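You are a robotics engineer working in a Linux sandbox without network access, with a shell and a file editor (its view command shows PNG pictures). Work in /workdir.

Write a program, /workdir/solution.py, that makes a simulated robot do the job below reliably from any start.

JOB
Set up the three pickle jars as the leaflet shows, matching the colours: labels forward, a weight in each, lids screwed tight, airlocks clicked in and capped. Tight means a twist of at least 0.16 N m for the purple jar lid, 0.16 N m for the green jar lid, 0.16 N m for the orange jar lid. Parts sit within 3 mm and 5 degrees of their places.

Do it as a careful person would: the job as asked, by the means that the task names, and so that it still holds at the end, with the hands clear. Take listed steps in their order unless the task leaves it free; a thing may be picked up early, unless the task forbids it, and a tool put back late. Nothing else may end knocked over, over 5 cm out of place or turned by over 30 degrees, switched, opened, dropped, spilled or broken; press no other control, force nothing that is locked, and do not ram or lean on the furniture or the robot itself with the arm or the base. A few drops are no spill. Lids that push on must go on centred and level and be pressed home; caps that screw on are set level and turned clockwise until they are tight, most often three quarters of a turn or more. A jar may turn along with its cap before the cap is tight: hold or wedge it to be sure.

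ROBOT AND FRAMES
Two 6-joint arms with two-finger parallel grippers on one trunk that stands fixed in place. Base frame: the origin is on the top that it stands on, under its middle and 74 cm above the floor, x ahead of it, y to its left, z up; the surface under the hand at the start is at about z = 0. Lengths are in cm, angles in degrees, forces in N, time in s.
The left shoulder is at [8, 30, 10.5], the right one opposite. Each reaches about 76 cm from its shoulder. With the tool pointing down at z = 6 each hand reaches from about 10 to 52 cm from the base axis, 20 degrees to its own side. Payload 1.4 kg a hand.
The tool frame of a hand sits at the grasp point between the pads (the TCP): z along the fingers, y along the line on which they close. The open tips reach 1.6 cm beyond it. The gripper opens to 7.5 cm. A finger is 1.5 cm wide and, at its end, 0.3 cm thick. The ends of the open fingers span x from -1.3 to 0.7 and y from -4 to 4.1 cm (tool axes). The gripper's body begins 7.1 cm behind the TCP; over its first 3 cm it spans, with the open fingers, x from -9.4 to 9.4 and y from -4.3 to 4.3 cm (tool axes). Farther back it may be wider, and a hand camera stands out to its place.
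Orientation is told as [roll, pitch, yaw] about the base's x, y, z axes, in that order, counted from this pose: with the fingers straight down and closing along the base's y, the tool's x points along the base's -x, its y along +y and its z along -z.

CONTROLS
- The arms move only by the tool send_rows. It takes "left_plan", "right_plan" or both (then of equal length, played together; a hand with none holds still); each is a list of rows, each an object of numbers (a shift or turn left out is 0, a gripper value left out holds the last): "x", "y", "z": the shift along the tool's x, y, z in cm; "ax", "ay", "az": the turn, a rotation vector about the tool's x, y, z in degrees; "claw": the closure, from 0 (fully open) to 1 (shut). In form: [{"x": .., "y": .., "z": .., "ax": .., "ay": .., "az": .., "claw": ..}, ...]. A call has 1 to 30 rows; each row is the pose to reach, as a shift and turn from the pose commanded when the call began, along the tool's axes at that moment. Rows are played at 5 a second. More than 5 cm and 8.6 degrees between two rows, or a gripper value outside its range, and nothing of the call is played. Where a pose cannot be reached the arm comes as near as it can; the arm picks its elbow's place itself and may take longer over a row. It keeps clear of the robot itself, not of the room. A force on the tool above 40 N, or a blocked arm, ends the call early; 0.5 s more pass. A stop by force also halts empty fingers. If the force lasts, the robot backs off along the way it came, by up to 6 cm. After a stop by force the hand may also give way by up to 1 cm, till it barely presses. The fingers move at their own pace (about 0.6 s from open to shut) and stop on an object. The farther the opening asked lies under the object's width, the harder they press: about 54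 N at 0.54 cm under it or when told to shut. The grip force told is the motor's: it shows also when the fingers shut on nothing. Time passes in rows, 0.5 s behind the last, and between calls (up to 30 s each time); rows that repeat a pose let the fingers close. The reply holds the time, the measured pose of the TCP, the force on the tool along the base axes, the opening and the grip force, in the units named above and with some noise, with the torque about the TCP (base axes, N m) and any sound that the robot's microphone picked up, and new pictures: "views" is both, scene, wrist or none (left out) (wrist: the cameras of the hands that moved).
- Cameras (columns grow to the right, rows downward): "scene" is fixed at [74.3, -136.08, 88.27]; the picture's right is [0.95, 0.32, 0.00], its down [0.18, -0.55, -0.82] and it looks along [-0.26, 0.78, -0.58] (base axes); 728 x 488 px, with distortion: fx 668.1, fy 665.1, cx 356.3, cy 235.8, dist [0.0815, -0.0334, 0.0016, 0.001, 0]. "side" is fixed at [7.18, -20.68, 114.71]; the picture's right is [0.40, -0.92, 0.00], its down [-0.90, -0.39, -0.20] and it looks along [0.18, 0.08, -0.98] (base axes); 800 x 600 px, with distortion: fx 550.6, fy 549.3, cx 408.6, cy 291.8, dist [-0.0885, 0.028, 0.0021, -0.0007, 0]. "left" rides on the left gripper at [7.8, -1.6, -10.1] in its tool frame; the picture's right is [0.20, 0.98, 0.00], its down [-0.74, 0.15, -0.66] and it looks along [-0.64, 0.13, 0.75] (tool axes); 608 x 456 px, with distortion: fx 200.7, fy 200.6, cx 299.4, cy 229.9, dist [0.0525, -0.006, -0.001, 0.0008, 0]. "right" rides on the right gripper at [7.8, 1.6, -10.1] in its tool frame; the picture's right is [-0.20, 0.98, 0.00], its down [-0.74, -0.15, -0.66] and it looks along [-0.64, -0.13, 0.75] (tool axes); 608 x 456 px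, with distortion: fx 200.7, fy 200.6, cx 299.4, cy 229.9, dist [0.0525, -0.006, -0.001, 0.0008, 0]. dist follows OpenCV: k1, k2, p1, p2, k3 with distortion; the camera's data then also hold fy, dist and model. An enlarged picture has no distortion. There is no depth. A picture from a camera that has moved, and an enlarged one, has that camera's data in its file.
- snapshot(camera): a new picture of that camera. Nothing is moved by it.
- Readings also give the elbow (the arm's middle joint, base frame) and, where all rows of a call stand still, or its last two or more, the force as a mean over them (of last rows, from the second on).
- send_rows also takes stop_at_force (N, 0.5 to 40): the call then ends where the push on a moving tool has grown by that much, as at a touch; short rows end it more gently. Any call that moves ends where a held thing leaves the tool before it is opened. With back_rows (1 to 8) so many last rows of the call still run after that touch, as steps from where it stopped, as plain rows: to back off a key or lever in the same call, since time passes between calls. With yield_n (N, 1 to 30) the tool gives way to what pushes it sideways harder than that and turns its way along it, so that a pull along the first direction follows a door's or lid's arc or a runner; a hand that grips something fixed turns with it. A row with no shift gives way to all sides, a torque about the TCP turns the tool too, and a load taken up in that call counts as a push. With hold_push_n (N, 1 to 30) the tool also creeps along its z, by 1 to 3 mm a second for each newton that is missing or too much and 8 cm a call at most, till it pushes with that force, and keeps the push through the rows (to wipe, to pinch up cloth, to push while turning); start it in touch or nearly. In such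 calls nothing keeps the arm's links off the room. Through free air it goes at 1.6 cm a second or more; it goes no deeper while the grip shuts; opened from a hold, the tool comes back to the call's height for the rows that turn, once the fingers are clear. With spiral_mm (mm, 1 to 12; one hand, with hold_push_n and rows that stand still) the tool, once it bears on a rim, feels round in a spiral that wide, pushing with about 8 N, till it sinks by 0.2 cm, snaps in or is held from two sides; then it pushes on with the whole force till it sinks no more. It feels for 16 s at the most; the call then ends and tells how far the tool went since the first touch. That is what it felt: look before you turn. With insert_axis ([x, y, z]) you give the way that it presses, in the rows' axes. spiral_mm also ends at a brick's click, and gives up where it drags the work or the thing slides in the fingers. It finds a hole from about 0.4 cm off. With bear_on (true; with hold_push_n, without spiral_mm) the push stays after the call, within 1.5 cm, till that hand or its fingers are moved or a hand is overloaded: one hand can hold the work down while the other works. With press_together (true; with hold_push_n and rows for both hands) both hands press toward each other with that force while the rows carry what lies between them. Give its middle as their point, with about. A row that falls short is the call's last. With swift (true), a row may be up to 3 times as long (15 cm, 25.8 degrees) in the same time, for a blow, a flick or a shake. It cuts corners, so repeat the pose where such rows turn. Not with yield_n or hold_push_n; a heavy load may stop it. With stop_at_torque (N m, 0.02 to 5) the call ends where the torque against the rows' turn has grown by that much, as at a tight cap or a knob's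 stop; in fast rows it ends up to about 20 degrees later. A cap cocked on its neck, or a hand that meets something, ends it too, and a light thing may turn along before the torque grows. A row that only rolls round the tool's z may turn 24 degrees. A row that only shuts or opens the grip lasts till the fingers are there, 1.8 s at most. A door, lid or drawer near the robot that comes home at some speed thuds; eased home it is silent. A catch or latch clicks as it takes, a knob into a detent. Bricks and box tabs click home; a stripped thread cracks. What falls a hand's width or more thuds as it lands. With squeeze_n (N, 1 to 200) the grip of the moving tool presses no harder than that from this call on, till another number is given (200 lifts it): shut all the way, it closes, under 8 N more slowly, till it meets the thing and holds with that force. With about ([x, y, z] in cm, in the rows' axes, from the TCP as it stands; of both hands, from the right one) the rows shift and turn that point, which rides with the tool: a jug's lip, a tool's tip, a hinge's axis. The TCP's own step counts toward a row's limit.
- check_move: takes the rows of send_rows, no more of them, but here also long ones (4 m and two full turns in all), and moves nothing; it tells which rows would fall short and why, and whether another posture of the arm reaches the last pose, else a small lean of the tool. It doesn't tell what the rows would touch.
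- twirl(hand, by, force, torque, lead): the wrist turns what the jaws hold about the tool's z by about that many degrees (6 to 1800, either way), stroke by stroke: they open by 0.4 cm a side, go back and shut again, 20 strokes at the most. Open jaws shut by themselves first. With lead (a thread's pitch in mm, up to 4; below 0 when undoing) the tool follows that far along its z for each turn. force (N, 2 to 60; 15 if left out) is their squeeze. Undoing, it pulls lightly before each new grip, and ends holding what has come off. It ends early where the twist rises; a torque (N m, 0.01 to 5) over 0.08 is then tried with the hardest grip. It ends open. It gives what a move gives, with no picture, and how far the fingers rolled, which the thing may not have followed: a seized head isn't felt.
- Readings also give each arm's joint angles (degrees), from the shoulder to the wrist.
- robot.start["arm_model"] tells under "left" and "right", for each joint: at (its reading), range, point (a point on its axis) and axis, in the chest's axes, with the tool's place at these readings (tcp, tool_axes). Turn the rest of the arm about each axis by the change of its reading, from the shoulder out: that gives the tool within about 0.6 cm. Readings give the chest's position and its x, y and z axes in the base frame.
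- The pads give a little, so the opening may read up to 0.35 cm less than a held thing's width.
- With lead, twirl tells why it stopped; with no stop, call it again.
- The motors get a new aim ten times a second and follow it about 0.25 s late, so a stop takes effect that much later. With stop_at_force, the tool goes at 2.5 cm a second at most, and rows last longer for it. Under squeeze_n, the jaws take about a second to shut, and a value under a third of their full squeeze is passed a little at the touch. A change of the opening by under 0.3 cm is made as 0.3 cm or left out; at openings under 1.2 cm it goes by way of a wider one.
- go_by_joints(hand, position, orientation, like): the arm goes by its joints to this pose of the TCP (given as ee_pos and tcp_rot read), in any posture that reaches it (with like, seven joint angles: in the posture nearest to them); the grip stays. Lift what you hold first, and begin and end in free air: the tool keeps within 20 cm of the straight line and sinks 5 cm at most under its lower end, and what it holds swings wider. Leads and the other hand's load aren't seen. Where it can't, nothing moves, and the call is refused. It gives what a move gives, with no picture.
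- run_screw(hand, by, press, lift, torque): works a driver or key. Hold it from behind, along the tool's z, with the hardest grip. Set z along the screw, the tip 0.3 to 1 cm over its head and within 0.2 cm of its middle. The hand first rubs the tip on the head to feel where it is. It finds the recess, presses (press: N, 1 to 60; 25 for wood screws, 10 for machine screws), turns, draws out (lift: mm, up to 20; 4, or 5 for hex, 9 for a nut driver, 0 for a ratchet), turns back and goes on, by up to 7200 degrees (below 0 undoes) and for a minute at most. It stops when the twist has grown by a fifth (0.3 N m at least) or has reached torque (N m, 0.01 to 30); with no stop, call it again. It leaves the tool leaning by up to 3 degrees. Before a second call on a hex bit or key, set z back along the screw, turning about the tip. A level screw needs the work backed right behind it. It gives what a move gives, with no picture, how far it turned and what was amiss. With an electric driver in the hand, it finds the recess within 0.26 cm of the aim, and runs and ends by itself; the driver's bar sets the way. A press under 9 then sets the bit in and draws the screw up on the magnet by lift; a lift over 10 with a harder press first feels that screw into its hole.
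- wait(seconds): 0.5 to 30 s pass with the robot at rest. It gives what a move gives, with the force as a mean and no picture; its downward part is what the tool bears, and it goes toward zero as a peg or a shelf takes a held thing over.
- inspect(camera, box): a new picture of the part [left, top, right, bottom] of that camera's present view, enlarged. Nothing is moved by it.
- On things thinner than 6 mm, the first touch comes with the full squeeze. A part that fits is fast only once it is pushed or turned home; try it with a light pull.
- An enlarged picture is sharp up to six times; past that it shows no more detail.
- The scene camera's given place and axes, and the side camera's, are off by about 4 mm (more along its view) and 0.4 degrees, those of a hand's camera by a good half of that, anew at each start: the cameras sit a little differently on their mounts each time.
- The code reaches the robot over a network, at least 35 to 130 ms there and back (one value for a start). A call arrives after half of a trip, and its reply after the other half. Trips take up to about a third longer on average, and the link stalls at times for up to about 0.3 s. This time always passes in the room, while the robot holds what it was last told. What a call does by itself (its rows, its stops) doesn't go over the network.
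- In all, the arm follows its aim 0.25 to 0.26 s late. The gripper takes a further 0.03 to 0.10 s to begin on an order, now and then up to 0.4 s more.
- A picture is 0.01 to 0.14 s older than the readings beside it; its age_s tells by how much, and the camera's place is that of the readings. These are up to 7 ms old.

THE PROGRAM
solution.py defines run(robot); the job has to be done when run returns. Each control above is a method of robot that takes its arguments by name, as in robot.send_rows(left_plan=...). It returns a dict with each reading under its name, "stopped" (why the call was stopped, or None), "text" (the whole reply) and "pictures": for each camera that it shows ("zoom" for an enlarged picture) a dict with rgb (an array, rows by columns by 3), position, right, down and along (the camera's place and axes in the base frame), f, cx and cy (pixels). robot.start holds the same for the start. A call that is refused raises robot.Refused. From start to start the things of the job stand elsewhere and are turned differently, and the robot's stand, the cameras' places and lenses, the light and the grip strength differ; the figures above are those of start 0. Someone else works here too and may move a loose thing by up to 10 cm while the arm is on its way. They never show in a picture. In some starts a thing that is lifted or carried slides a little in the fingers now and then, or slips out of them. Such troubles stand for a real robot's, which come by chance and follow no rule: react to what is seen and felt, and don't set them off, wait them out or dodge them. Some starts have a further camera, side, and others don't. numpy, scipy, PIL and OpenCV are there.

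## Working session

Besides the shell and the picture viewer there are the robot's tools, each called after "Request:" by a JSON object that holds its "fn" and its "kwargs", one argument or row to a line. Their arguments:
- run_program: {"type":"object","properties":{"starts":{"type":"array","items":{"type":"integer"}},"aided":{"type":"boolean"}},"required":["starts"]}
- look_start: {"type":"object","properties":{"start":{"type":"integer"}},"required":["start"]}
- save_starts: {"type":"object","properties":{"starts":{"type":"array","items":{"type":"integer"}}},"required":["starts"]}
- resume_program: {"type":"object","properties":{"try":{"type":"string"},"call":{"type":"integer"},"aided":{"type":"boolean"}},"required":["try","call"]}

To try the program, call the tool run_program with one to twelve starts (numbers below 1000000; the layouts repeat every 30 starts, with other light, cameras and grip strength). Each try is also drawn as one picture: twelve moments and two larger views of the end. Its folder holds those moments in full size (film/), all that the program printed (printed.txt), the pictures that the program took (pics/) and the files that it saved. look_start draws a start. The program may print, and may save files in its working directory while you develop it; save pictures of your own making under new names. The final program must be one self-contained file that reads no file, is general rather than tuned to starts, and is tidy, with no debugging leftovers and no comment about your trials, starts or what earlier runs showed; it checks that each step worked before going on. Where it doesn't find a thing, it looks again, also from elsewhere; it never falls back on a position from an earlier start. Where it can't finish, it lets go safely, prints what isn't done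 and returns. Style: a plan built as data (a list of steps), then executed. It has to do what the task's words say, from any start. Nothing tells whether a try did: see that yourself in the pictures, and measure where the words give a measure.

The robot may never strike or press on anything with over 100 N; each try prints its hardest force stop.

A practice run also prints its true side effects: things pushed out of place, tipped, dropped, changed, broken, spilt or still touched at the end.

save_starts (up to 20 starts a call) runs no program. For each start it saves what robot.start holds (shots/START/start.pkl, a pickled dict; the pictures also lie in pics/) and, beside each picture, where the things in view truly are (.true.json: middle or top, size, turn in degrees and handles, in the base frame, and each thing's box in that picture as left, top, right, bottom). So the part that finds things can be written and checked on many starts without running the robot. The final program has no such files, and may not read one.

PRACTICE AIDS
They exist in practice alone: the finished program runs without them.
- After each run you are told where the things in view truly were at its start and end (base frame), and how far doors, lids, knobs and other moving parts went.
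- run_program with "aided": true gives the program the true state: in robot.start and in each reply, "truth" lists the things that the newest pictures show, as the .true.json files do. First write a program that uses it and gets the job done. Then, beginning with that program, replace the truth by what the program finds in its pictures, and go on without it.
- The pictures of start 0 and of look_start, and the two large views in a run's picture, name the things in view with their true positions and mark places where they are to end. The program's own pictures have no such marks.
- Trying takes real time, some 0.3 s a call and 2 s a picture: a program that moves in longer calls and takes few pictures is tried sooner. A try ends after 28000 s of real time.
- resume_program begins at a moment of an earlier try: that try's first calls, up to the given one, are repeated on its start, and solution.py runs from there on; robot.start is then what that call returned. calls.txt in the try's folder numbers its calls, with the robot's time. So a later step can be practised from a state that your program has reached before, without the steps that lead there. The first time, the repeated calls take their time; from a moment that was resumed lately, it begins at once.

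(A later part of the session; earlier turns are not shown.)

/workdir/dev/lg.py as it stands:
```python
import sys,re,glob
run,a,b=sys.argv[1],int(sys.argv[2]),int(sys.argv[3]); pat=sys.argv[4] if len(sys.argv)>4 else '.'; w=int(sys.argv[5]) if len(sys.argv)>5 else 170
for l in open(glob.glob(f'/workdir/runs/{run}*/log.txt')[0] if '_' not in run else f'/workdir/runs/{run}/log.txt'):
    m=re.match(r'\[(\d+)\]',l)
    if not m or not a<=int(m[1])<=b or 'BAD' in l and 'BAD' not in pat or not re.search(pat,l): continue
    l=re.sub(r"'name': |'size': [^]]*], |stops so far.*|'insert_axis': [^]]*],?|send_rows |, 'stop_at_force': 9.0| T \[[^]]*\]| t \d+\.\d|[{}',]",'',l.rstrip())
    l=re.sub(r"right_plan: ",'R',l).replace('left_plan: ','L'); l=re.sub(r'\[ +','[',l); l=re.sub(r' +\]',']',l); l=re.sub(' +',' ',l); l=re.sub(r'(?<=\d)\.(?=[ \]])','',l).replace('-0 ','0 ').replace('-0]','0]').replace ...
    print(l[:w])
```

```bash
cd /workdir/dev && python lg.py 028_start4 803 816 . 200; echo ...; python lg.py 028_start4 926 956 . 170 | head -30; echo ...; python lg.py 028_start4 1005 1016 . 170; echo ...; python lg.py 028_start29 888 899 . 170
```

```text
[803] R8 pos [43.3 -26.88 16.56] F [-1.1 -0.1 -0.7] w 2.9 53.2
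[804] R2 pos [43.28 -26.91 16.61] F [0.05 -0.16 -0.67] w 4.49 0.1
[805] R3 pos [43.33 -27.03 19.62] F [-2.1 0.4 -2.0] w 4.49 0.0
[805] CHECKPOINT 12_805
[805] cpu 218
[805] == click_airlock green
[805] == put_in airlock green
[806] ~ jar of carrots [43.8 -26.8 5.5] -> [43.9 -26.8 5.5] yaw -45.0 -45.0 tilt 0
[806] ~ orange jar lid [43.8 -26.8 10.0] -> [43.9 -26.8 10.0] yaw 79.0 79.0 tilt 0
[806] ~ orange airlock [43.8 -26.8 13.8] -> [43.9 -26.8 13.7] yaw 108.0 108.0 tilt 0
[807] == pick green airlock@[66.85 -33.19 1.46] Move(right cost 11.0 via to [30.32 13.1 1.48] tilts [42.63 41])
[808] R20 pos [43.4 -26.97 22.18] F [-1.9 0.3 -2.2] w 4.49 0.0 right hand out of reach approached as far as the arm can: row 3 (row 3: joint 4 at its end (1 is at the shoulder); short by 0.5 cm and 0.
[809] R30 pos [56.53 -30.04 11.43] F [0.4 -0.4 0.2] w 4.49 0.0 STOP stopped in row 24 (right hand): the force on the tool passed its limit at 48 N (the readings are from after the stop); the commanded
[809] !! pick the right arm did not get there: stopped in row 24 (right hand): the force on the tool passed its limit at 48 N (the readings are from after the stop); the commanded pose is now the meas
[809] !! put_in the right arm did not get there: stopped in row 24 (right hand): the force on the tool passed its limit at 48 N (the readings are from after the stop); the commanded pose is now the me
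[809] !! click_airlock the right arm did not get there: stopped in row 24 (right hand): the force on the tool passed its limit at 48 N (the readings are from after the stop); the commanded pose is now
[809] == recover
[810] wait seconds: 0.5 pos [56.97 -30.11 11.56] F [-0.9 -0.04 0.82] w 4.49 0.0 
[811] wait seconds: 0.5 pos [56.97 -30.11 11.55] F [-1.26 0.24 0.7] w 4.49 0.0 
[812] R6 pos [55.66 -30.12 17.79] F [4.8 -0.1 1.8] w 4.49 0.0 
[812] == search
[812] == click_airlock green
[812] == put_in airlock green
[813] ~ pickle weight [43.7 -26.6 8.4] -> [43.8 -26.7 8.4] yaw -105.0 -104.0 tilt 0
[814] == pick green airlock@[66.85 -33.19 1.46] Move(right cost 11.0 via to [30.32 13.1 1.48] tilts [42.63 41])
[815] R9 pos [66.98 -32.87 5.75] F [0.6 0.7 0.6] w 4.49 0.1 
[816] m green airlock ok q 0.47 vis 1.00 moved [0.1 0.4 0.1 0.3 -1 0.3] at [67.02 -33.56 1.51] lean 89.8 err [0.42 -0.36 0.01] tilt 90 yaw 99.0 8 right
...
[926] R2 pos [30.23 -12.9 15.71] F [0.8 0.6 1.2] w 2.9 36.4 
[927] R1 pos [30.23 -12.88 15.66] F [0.2 -0.1 0.3] w 2.9 36.2 
[928] R2 pos [30.22 -12.88 15.53] F [0.37 -0.28 1.22] w 4.49 0.0 
[929] R5 pos [30.26 -12.88 19.86] F [0.1 -0.2 -1.5] w 4.49 0.1 
[930] ~ purple airlock [29.7 -12.7 15.0] -> [29.7 -12.7 13.8] yaw 157.0 155.0 tilt 0
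[930] m purple airlock ok q 0.50 vis 1.00 moved [-0.2 0.1 0.3 0.1 -0.1 1.2] at [29.72 -12.46 14.08] lean 0.1 err [0.02 0.24 0.28] tilt 0 yaw 155.0 179 right
[931] R30 pos [30.71 -13.01 25.72] F [1.5 -0.9 -2.6] w 4.49 0.0 right hand out of reach approached as far as the arm can: row 5 (row 5: joint 4 at its end (1 is at the sh
[932] R18 pos [30.82 -13.04 25.72] F [1.9 -1.5 -1.5] w 4.49 0.0 right hand out of reach approached as far as the arm can: row 1 (row 1: joint 4 at its end (1 is at the sh
[933] R27 pos [31.01 -13.24 25.54] F [1.7 -1.0 -0.1] w 4.49 0.2 right hand out of reach approached as far as the arm can: row 2 (row 2: joint 4 at its end (1 is at the sh
[934] R27 pos [31.19 -13.51 25.35] F [0.2 -2.6 -0.9] w 4.49 0.0 right hand out of reach approached as far as the arm can: row 2 (row 2: joint 4 at its end (1 is at the sh
[934] !! click_airlock the right arm did not get there: None
[934] == recover
[935] wait seconds: 0.5 pos [31.19 -13.51 25.36] F [0.49 -1.91 -1.16] w 4.49 0.0 
[936] wait seconds: 0.5 pos [31.19 -13.51 25.36] F [0.29 -1.86 -0.82] w 4.49 0.0 
[936] == search
[936] == click_airlock purple
[936] == put_in airlock purple
[937] R26 pos [31.42 -14.69 25.32] F [-0.1 -0.6 -2.1] w 4.49 0.0 right hand out of reach approached as far as the arm can: row 3 (row 3: joint 4 at its end (1 is at the s
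[938] R25 pos [31.56 -14.91 25.19] F [-0.2 -1.4 0.5] w 4.49 0.1 right hand out of reach approached as far as the arm can: row 2 (row 2: joint 4 at its end (1 is at the sh
[939] R25 pos [31.65 -15.1 24.88] F [-0.6 -0.8 -0.5] w 4.49 0.0 right hand out of reach approached as far as the arm can: row 2 (row 2: joint 4 at its end (1 is at the sh
[939] !! click_airlock the right arm did not get there: None
[939] == recover
[940] wait seconds: 0.5 pos [31.65 -15.1 24.88] F [-0.55 -1.48 -0.91] w 4.49 0.1 
[941] wait seconds: 0.5 pos [31.63 -15.05 24.89] F [-0.27 -1.31 -0.7] w 4.49 0.1 
[941] == search
[941] == click_airlock purple
[941] == put_in airlock purple
[942] R23 pos [31.84 -15.51 25.05] F [0.3 0.7 -0.4] w 4.49 0.1 right hand out of reach approached as far as the arm can: row 2 (row 2: joint 4 at its end (1 is at the sho
[943] R23 pos [31.97 -15.63 24.73] F [-0.5 -2.3 -1.9] w 4.49 0.1 right hand out of reach approached as far as the arm can: row 2 (row 2: joint 4 at its end (1 is at the s
[944] R22 pos [32.0 -15.7 24.47] F [-0.6 -1.8 -0.3] w 4.49 0.1 right hand out of reach approached as far as the arm can: row 2 (row 2: joint 4 at its end (1 is at the sho
...
[1005] R1 pos [53.39 -14.4 5.29] F [2.7 1.3 0.5] w 5.34 0.1 
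[1006] R1 pos [53.59 -14.33 5.51] F [-0.1 -0.8 -0.5] w 5.34 0.0 
[1007] m cap ok q 0.77 vis 1.00 moved [0 0 -0.1 0 0 0] at [53.99 -13.89 0.72] lean 0.1 err [0.29 -0.09 -0.08] tilt 0 yaw 159.0 10 right
[1008] R7 pos [53.39 -14.49 2.23] F [-0.5 -0.6 1.5] w 5.34 0.1 
[1009] R2 pos [53.55 -14.54 1.64] F [-3.5 -0.5 -0.9] w 5.34 0.1 
[1010] R5 squeeze_n: 20 pos [53.61 -14.59 1.57] F [-0.45 -0.19 0.14] w 3.65 15.9 
[1011] R3 pos [53.69 -14.46 4.49] F [-4.5 -0.8 -0.6] w 3.65 15.6 
[1012] held cap ok q 0.60 vis 0.76 moved [0 0 0.2 0.4 0.4 -0.1] at [54.11 -13.91 3.81] lean 0.6 err [0.21 -0.01 -0.09] tilt 0 yaw 158.0 10 right
[1013] R18 pos [52.06 -15.11 10.77] F [-2.6 -1.6 -0.9] w 2.15 0.0 STOP stopped in row 4 (right hand): the held thing left the tool; the commanded pose is now the measured
[1013] !! put_in the cap has slipped out of the fingers
[1013] == recover
[1014] wait seconds: 0.5 pos [52.07 -15.11 10.79] F [-0.14 0.04 -0.24] w 0.0 40.5 
[1015] wait seconds: 0.5 pos [52.07 -15.11 10.79] F [-0.12 0.11 0.1] w 0.0 40.7 
[1016] R2 pos [52.07 -15.11 10.79] F [0.04 0.13 0.13] w 1.59 0.1 
...
[888] m cap ok q 0.83 vis 1.00 moved [0 -0.2 0.1 0 0.1 0] at [47.95 -61.1 0.87] lean 0.1 err [-0.55 -0.2 0.07] tilt 0 yaw -86.0 -40 right
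[889] R7 pos [48.34 -60.52 2.75] F [3.5 -2.3 0.3] w 5.38 0.1
[890] R1 pos [48.45 -60.69 2.49] F [-3.6 3.0 -0.8] w 5.38 0.1
[891] R1 pos [48.45 -60.69 2.4] F [-1.0 0.2 0.7] w 5.38 0.1
[892] R1 pos [48.48 -60.64 2.23] F [-3.1 1.4 -0.3] w 5.38 0.0
[893] R5 squeeze_n: 20 pos [48.59 -60.6 2.28] F [-0.96 0.53 0.7] w 3.68 19.9
[894] R3 pos [48.56 -60.71 4.96] F [3.1 -2.2 -0.1] w 3.68 20.6
[895] held cap ok q 0.72 vis 0.73 moved [-0.1 0 -0.1 -0.7 0.8 -0.1] at [47.92 -61.05 3.45] lean 1.3 err [-0.48 -0.15 0.05] tilt 0 yaw -86.0 -40 right
[896] R30 pos [43.85 -57.08 19.66] F [-0.6 -0.3 0.3] w 1.31 0.0 STOP stopped in row 8 (right hand): the held thing left the tool; the commanded pose is now the measured o
[896] !! put_in the cap has slipped out of the fingers
[896] == recover
[897] wait seconds: 0.5 pos [43.85 -57.09 19.54] F [0.19 0.1 -0.23] w 0.0 27.6
[898] wait seconds: 0.5 pos [43.85 -57.08 19.54] F [0.81 -0.76 0.79] w 0.0 28.0
[899] R2 pos [43.88 -57.09 19.73] F [-1.44 1.23 -1.22] w 1.6 0.0
[899] == search
```

```bash
cd /workdir; wc -l src/*.py
```

```text
   172 src/a_geometry.py
   110 src/b_robot.py
   107 src/c_things.py
   293 src/d_vision.py
   163 src/e_finding.py
   181 src/f_arm.py
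   294 src/g_planning.py
   190 src/h_bench.py
   266 src/i_finder.py
   203 src/j_handling.py
   247 src/k_job.py
  2226 total
```

```bash
cd /workdir; cat src/a_geometry.py src/b_robot.py src/c_things.py
```

```text
"""Set up three pickle jars in their rack: jars, weights, lids, airlocks, caps.

Lengths are in cm and angles in degrees. A pose is a 4 x 4 matrix in the base
frame; most functions also take stacks of poses.
"""
import collections
import contextlib
import functools
import itertools
import math
from dataclasses import dataclass, field

import cv2
import numpy as np
from scipy.spatial import ConvexHull
from scipy.spatial.transform import Rotation

X, Y, Z = np.eye(3)


class Trouble(Exception):
    """A step did not go as it should; the text says how."""


class Askew(Trouble):
    """The arm cannot make up for the way its load sits in the fingers."""


# ---------------------------------------------------------------- geometry

def norm(vector):
    return np.linalg.norm(vector, axis=-1)


def unit(vector):
    return vector / np.maximum(norm(vector), 1e-9)[..., None]


def ramp(value, zero, one):
    return np.clip((value - zero) / (one - zero), 0, 1)


def grid(*axes):
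    """All combinations of the axes' values, one to a row."""
    return np.stack(np.meshgrid(*axes, indexing='ij'), -1).reshape(-1, len(axes)).astype(float)


def frame(position=(0, 0, 0), turn=(0, 0, 0)):
    """The pose with this position and rotation vector."""
    position, turn = np.broadcast_arrays(np.asarray(position, float), np.asarray(turn, float))
    pose = np.zeros(turn.shape[:-1] + (4, 4))
    matrix = Rotation.from_rotvec(np.radians(turn).reshape(-1, 3)).as_matrix()
    pose[..., :3, :3] = matrix.reshape(turn.shape + (3,))
    pose[..., :3, 3] = position
    pose[..., 3, 3] = 1
    return pose


def spin(axis, angle):
    return frame(turn=np.multiply.outer(angle, axis))


def place(pose):
    return pose[..., :3, 3]


def turn_of(pose):
    turn = Rotation.from_matrix(pose[..., :3, :3].reshape(-1, 3, 3)).as_rotvec(degrees=True)
    return turn.reshape(pose.shape[:-2] + (3,))


def between(start, end):
    """Shift and turn from one pose to another, in the first one's axes."""
    step = np.linalg.inv(start) @ end
    return np.concatenate([place(step), turn_of(step)], -1)


def apply(pose, points):
    return points @ np.swapaxes(pose[..., :3, :3], -1, -2) + place(pose)[..., None, :]


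def to_local(pose, points):
    return (points - place(pose)) @ pose[:3, :3]


def moved(pose, shift):
    return frame(shift) @ pose


def turned(pose, turn, about):
    """The pose turned by a rotation vector of the base frame about a point."""
    return frame(about, turn) @ frame(-np.asarray(about)) @ pose


def swung(pose, angles):
    """The pose turned about the vertical through its origin."""
    return turned(pose, np.multiply.outer(angles, Z), place(pose))


def lean(pose):
    """The angle between the pose's z and the vertical."""
    return np.degrees(np.arccos(np.clip(pose[..., 2, 2], -1, 1)))


def righting(pose):
    """The smallest turn that makes the pose's z vertical."""
    return unit(np.cross(pose[..., :3, 2], Z)) * lean(pose)[..., None]


def bearing(vector):
    return np.degrees(np.arctan2(vector[..., 1], vector[..., 0]))


def wrapped(angle):
    return (angle + 180) % 360 - 180


def line(start, end, step=1.5, turn_step=5):
    """Poses along the straight way from start (left out) to end."""
    way = between(start, end)
    count = max(1, math.ceil(max(norm(way[:3]) / step, norm(way[3:]) / turn_step)))
    part = np.arange(1, count + 1)[:, None] / count
    return start @ frame(part * way[:3], part * way[3:])


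@dataclass
class Solid:
    """An obstacle: a box whose edges along z are rounded, at most to a cylinder."""
    pose: np.ndarray
    half: np.ndarray
    rounding: float = 0.0

    def at(self, pose):
        return Solid(pose @ self.pose, self.half, self.rounding)

    def distance(self, points):
        out = np.abs(to_local(self.pose, points)) - self.half
        side = norm(np.maximum(out[..., :2] + self.rounding, 0)) - self.rounding
        return np.hypot(np.maximum(side, 0), np.maximum(out[..., 2], 0))

    def points(self):
        """Points all over its walls."""
        around = np.linspace(0, 2 * np.pi, 16, endpoint=False) + np.pi / 16
        ways = np.c_[np.cos(around), np.sin(around)]
        rim = np.sign(ways) * (self.half[:2] - self.rounding) + self.rounding * ways
        levels = np.linspace(-self.half[2], self.half[2], 2 + int(self.half[2]))
        return apply(self.pose, np.vstack([np.c_[rim, np.full(16, z)] for z in levels]))


def block(half_x, half_y, low, high, rounding=0.0):
    return Solid(frame([0, 0, (low + high) / 2]), np.array([half_x, half_y, (high - low) / 2]), rounding)


def drum(radius, low, high):
    return block(radius, radius, low, high, radius)


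def clearance(balls, solids, enough=4.0):
    """The least gap between each set of balls (x, y, z, radius) and the solids."""
    flat = balls.reshape(-1, 4)
    gap = np.full(len(flat), float(enough))
    low, high = (flat[:, :3] - flat[:, 3:]).T.copy(), (flat[:, :3] + flat[:, 3:]).T.copy()
    for solid in solids:
        middle, size = place(solid.pose), np.abs(solid.pose[:3, :3]) @ solid.half + enough
        near = np.flatnonzero((low[0] < middle[0] + size[0]) & (high[0] > middle[0] - size[0])
                              & (low[1] < middle[1] + size[1]) & (high[1] > middle[1] - size[1])
                              & (low[2] < middle[2] + size[2]))
        if len(near):
            gap[near] = np.minimum(gap[near], solid.distance(flat[near, :3]) - flat[near, 3])
    return gap.reshape(balls.shape[:-1]).min(-1)


# ---------------------------------------------------------------- the robot's build

SHOULDER, UPPER_ARM, FOREARM, WRIST, HAND, TCP_OFFSET, ELBOW_BEND = 2.0, 26.4, 25.22, 7.4, 16.62, 4.4, 13.78
BASES = {'left': np.array([6, 30, 10.5]), 'right': np.array([6, -30, 10.5])}
JOINT_LOW = np.array([-148, -40, ELBOW_BEND + 15, -88, -80, -118])  # a straighter elbow makes the arm sway
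JOINT_HIGH = np.array([148, 118, 175, 88, 80, 118])
JOINT_GIVE = np.array([0.15, 0.15, 0.2, 4.8, 4.4, 4.4])  # degrees per N m
FULLY_OPEN = 7.5
FINGERS_DOWN = spin(Y, 180)

# Balls (x, y, z, radius) that cover upper arm, forearm and wrist, each in its link's frame.
LINK_BALLS = [np.array([(0, 0, z, 4.5) for z in (16, 21)] + [(0, 0, UPPER_ARM, 5.5)]),
              np.array([(0, 0, z, 3.8) for z in (6, 11, 16, 21, FOREARM)]),
              np.array([(-4, 0, 3, 3.6), (-6, 0, WRIST, 3.7), (-2, 0, WRIST, 3.6)])]
# The same for the gripper's motor, rails, camera stalk and camera, in the tool frame.
BODY_BALLS = np.array([(-4.4, 0, z, 3.2) for z in (-11, -14, -17)] + [(-8.4, 0, -10.3, 2.0)]
                      + [(x, y, -8.2, 1.1) for x in (-8.9, -6, -3.2, -0.4) for y in (-3.5, -1.2, 1.2, 3.5)]
                      + [(x, 0, -12, 1.0) for x in (0, 2, 4, 6)])
CAMERA_BALLS = {'left': (8.6, -1.7, -11, 1.7), 'right': (8.6, 1.7, -11, 1.7)}
# Cuts through a finger: z, the x of its sloped edge, its thickness. Its straight edge is at x = 0.7.
FINGER_CUTS = np.array([(1.6, -0.75, 0.3), (0.6, -1.7, 0.4), (-0.4, -2.6, 0.55), (-1.4, -3.5, 0.65),
                        (-2.6, -4.6, 1.1), (-3.8, -5.7, 1.6), (-4.8, -7.8, 2.0), (-5.9, -9.8, 2.4),
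                        (-7.2, -9.8, 2.4)])


def facing(azimuth, tilt, roll=0):
    """The tool's orientation with level pads and the fingers tilted from straight down toward an azimuth."""
    return spin(Z, azimuth) @ spin(-Y, tilt) @ FINGERS_DOWN @ spin(Z, roll)


def links(hand, joints):
    """The poses of upper arm, forearm, wrist and tool."""
    q = np.moveaxis(joints, -1, 0)[..., None]
    upper = frame(BASES[hand], q[0] * Z) @ frame(SHOULDER * X, q[1] * Y)
    fore = upper @ frame(UPPER_ARM * Z, (q[2] - ELBOW_BEND) * Y)
    wrist = fore @ frame(FOREARM * Z, (q[3] + ELBOW_BEND) * Y)
    tool = wrist @ frame(WRIST * Z, q[4] * X) @ spin(Z, q[5][..., 0]) @ frame([TCP_OFFSET, 0, HAND])
    return upper, fore, wrist, tool


def forward(hand, joints):
    return links(hand, joints)[-1]


def backward(hand, tool, straightest=ELBOW_BEND):
    """The joint angles for a tool pose; a pose that is too far is drawn in toward the shoulder."""
    centre = place(tool) - tool[..., :3, :3] @ [TCP_OFFSET, 0, HAND] - BASES[hand]
    heading = bearing(centre)
    axes = spin(-Z, heading) @ tool
    side = np.arcsin(np.clip(-axes[..., 1, 2], -1, 1))
    pitch = np.arctan2(axes[..., 0, 2], axes[..., 2, 2]) % (2 * np.pi)
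    roll = np.arctan2(axes[..., 1, 0], axes[..., 1, 1])
    out = norm(centre[..., :2]) - SHOULDER - WRIST * np.sin(pitch)
    up = centre[..., 2] - WRIST * np.cos(pitch)
    stretch = (out ** 2 + up ** 2 - UPPER_ARM ** 2 - FOREARM ** 2) / (2 * UPPER_ARM * FOREARM)
    bend = np.arccos(np.clip(stretch, -1, math.cos(math.radians(straightest - ELBOW_BEND))))
    shoulder = np.arctan2(out, up) - np.arctan2(FOREARM * np.sin(bend), UPPER_ARM + FOREARM * np.cos(bend))
    joints = np.degrees(np.stack([np.radians(heading), shoulder, bend, pitch - shoulder - bend, side, roll], -1))
    return joints + [0, 0, ELBOW_BEND, -ELBOW_BEND, 0, 0]


def strained(hand, joints, force):
    """The pose to command so that the soft joints stay where they are while the fingertips exert a force."""
    tips = place(forward(hand, joints + np.vstack([np.zeros(6), 1e-3 * np.eye(6)])) @ frame(Z))
    levers = (tips[1:] - tips[0]) / math.radians(1e-3) / 100
    return forward(hand, joints + JOINT_GIVE * (levers @ force))


def finger_points(opening):
    """Points on the two fingers, in the tool frame."""
    one = np.array([(x, opening / 2 + y, z) for z, edge, thick in FINGER_CUTS
                    for x, y in ((0.7, 0), (0.7, thick), (edge, 0), (edge, thick), (edge / 2, thick))])
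    return one, one * [1, -1, 1]


def hand_balls(hand, opening):
    fingers = np.vstack(finger_points(opening))
    return np.vstack([np.c_[fingers, np.zeros(len(fingers))], BODY_BALLS, CAMERA_BALLS[hand]])


def carried(pose, balls):
    points = apply(pose, balls[:, :3])
    return np.concatenate([points, np.broadcast_to(balls[:, 3:], points.shape[:-1] + (1,))], -1)


def arm_balls(hand, joints):
    return np.concatenate([carried(*pair) for pair in zip(links(hand, joints), LINK_BALLS)], -2)


# The camera pole, and the arms' pedestals with their plates.
ROBOT_SOLIDS = [drum(4.8, 0, 6), drum(3.2, 0, 90)] + [
    solid.at(frame(base * [1, 1, 0])) for base in BASES.values() for solid in (drum(5.2, 0, 14), block(3.8, 10.2, 0, 1.2))]


def joint_errors(joints, errors):
    """How far the joints truly stand from their readings: an offset each, and a sag under the arm's weight."""
    q = np.radians(np.moveaxis(joints, -1, 0))
    pitch = q[1] + q[2] + q[3]
    hand = np.sin(pitch) * (0.6 + 0.4 * np.cos(q[4]))
    elbow = np.sin(q[1] + q[2] - math.radians(ELBOW_BEND)) + 0.3 * hand
    none = np.zeros_like(pitch)
    loads = np.stack([none, np.sin(q[1]) + 0.6 * elbow - 1, elbow - 1, hand, np.cos(pitch) * np.sin(q[4]),
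                      np.sin(pitch) * np.sin(q[5])], -1)
    return errors[..., :6] + errors[..., 6:12] * loads


# The spread of these errors, and of the shift and turn of the hand's camera on its mount.
ERROR_SPREAD = [0.7, 0.7, 0.9, 2.8, 2.8, 2.8] + [0.01, 0.5, 0.8, 1.2, 0.8, 0.6] + [0.28] * 3 + [0.25] * 3


# ---------------------------------------------------------------- the things

COLOURS = ('purple', 'green', 'orange')
PARTS = ('jar', 'weight', 'lid', 'airlock', 'cap')
ROUND = ('weight', 'lid', 'cap')
POCKETS = (-10.0, 0.0, 10.0)
POCKET_FLOOR, RACK_TOP = 0.8, 2.5


def rings(*cuts):
    """Points on circles (radius, z) about the z axis."""
    around = np.linspace(0, 2 * np.pi, 48, endpoint=False)
    return np.vstack([np.c_[r * np.cos(around), r * np.sin(around), np.full(48, z)] for r, z in cuts])


def slab(xs, ys, zs):
    """Points along the long edges of a box."""
    return grid(np.linspace(*xs, 16), ys, zs)


def rounded_square(half, rounding, zs):
    return np.vstack([rings(*((rounding, z) for z in zs)) + corner
                      for corner in grid((-1, 1), (-1, 1), (0,)) * (half - rounding)])


@dataclass
class Shape:
    """A kind of thing. Its origin is the middle of its foot (an airlock's tip), with z up when it is fitted."""
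    solids: list  # what it fills
    pieces: list  # convex pieces whose outlines show in a picture: (points, how the inside looks)
    middle: float = 0.0  # z of its middle
    grip_z: float = 0.0  # z at which the fingers take it
    grip_width: float = 0.0
    seat: float = 0.0  # z of its origin over the table when it is fitted
    entry: float = 0.0  # how far above its seat it begins to go in
    period: float = 1.0  # the least turn about z after which its outline is the same


LABEL = grid((-1.85, 1.85), (-2.8,), (3.22, 4.96))  # the white field on a jar's front
FACES = spin(Z, np.arange(0, 360, 90))
BOARD = frame([0, -9.5, 0], [-29, 0, 0])
SHAPES = {
    'jar': Shape([block(2.8, 2.8, 0, 7.2, 0.5), drum(2.55, 7.2, 9.4)],
                 [(rounded_square(2.6, 0.7, (0.3, 6.35)), 'pickles'), (rounded_square(2.8, 0.75, (0, 6.8)), 'glass'),
                  (rings((2.5, 7.6), (2.5, 9.4)), 'glass'), *((label, 'label') for label in apply(FACES, LABEL))],
                 4.0, 4.8, 5.6, POCKET_FLOOR, 1.7, period=90),
    'weight': Shape([drum(1.9, 0, 0.9), drum(0.8, 0.9, 2.45)],
                    [(rings((1.75, 0), (1.9, 0.15), (1.9, 0.75), (1.75, 0.9)), 'pale'),
                     (rings((0.78, 2.0), (0.8, 2.2), (0.62, 2.45)), 'knob')], 1.0, 2.0, 1.6, 7.2, 3.0),
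    'lid': Shape([drum(2.95, 0, 1.8), drum(1.0, 1.8, 2.4)],
                 [(rings((2.94, 0), (2.95, 1.83)), 'paint'), (rings((2.95, 1.83)), 'top'),
                  (rings((0.99, 1.83), (0.97, 2.4)), 'dark')], 1.2, 1.35, 5.8, 8.8, 1.4),
    'airlock': Shape([drum(0.45, 0, 0.9), drum(0.9, 0.9, 1.7), drum(1.5, 1.7, 6.7)],
                     [(rings((0.28, 0), (0.42, 0.35), (0.42, 0.72)), 'paint'), (rings((0.78, 0.9), (0.78, 1.5)), 'paint'),
                      (rings((0.78, 1.5), (1.48, 2.3), (1.48, 3.1)), 'paint'), (rings((0.8, 3.1), (0.8, 5.4)), 'paint'),
                      (rings((1.48, 4.55), (1.48, 4.7)), 'thin paint'), (rings((1.48, 3.1), (1.48, 6.7)), 'glass')],
                     3.35, 4.2, 2.96, 10.3, 0.9),
    'cap': Shape([drum(1.9, 0, 1.6)],
                 [(rings((1.88, 0), (1.88, 1.5), (1.8, 1.6)), 'pale'), (rings((1.82, 1.58)), 'bright')],
                 0.8, 1.35, 3.76, 15.7, 1.3),
    'rack': Shape([block(15, 4.5, 0, RACK_TOP), block(17.5, 1.3, 0, 0.5)],
                  [(slab((-15, 15), (side * 2.9, side * 4.5), (0, RACK_TOP)), 'wood') for side in (-1, 1)]
                  + [(slab((-14.8, 14.8), (-3, 3), (0, RACK_TOP)), 'wood')]
                  + [(slab((x - 3.08, x + 3.08), (-3.08, 3.08), (RACK_TOP,)), 'hollow') for x in POCKETS],
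                  1.2, period=180),
    'stand': Shape([block(9.5, 2.2, 0, 1.8)], [(slab((-9.5, 9.5), (-2.2, 2.2), (0, 1.8)), 'wood')], 0.9, 1.35, 4.4, period=180),
    'leaflet': Shape([Solid(BOARD @ frame([0, 5, 15]), np.array([21, 5, 15.5]))],
                     [(apply(BOARD, slab((-21, 21), (0,), (0, 30.4))), 'bright')], 13.0, period=360),
}


@dataclass(eq=False)
class Thing:
    kind: str
    colour: str
    pose: np.ndarray
    pocket: str = None  # the colour of the jar that it has been fitted to
    labels: np.ndarray = field(default_factory=lambda: np.zeros(4))  # the evidence for a label on each of a jar's faces
    turned: float = 0.0  # how far a lid has been screwed on
    clicked: bool = False

    def __str__(self):
        return f'{self.colour or ""} {self.kind}'.strip()

    @property
    def shape(self):
        return SHAPES[self.kind]

    @property
    def middle(self):
        return place(self.pose) + self.shape.middle * self.pose[:3, 2]

    @property
    def loose(self):
        return self.kind in (*PARTS, 'stand') and not self.pocket

    def solids(self, pose=None):
        return [solid.at(self.pose if pose is None else pose) for solid in self.shape.solids]

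    def points(self, pose=None):
        return np.vstack([solid.points() for solid in self.solids(pose)])


def solids_of(things):
    return [solid for thing in things for solid in thing.solids()]
```

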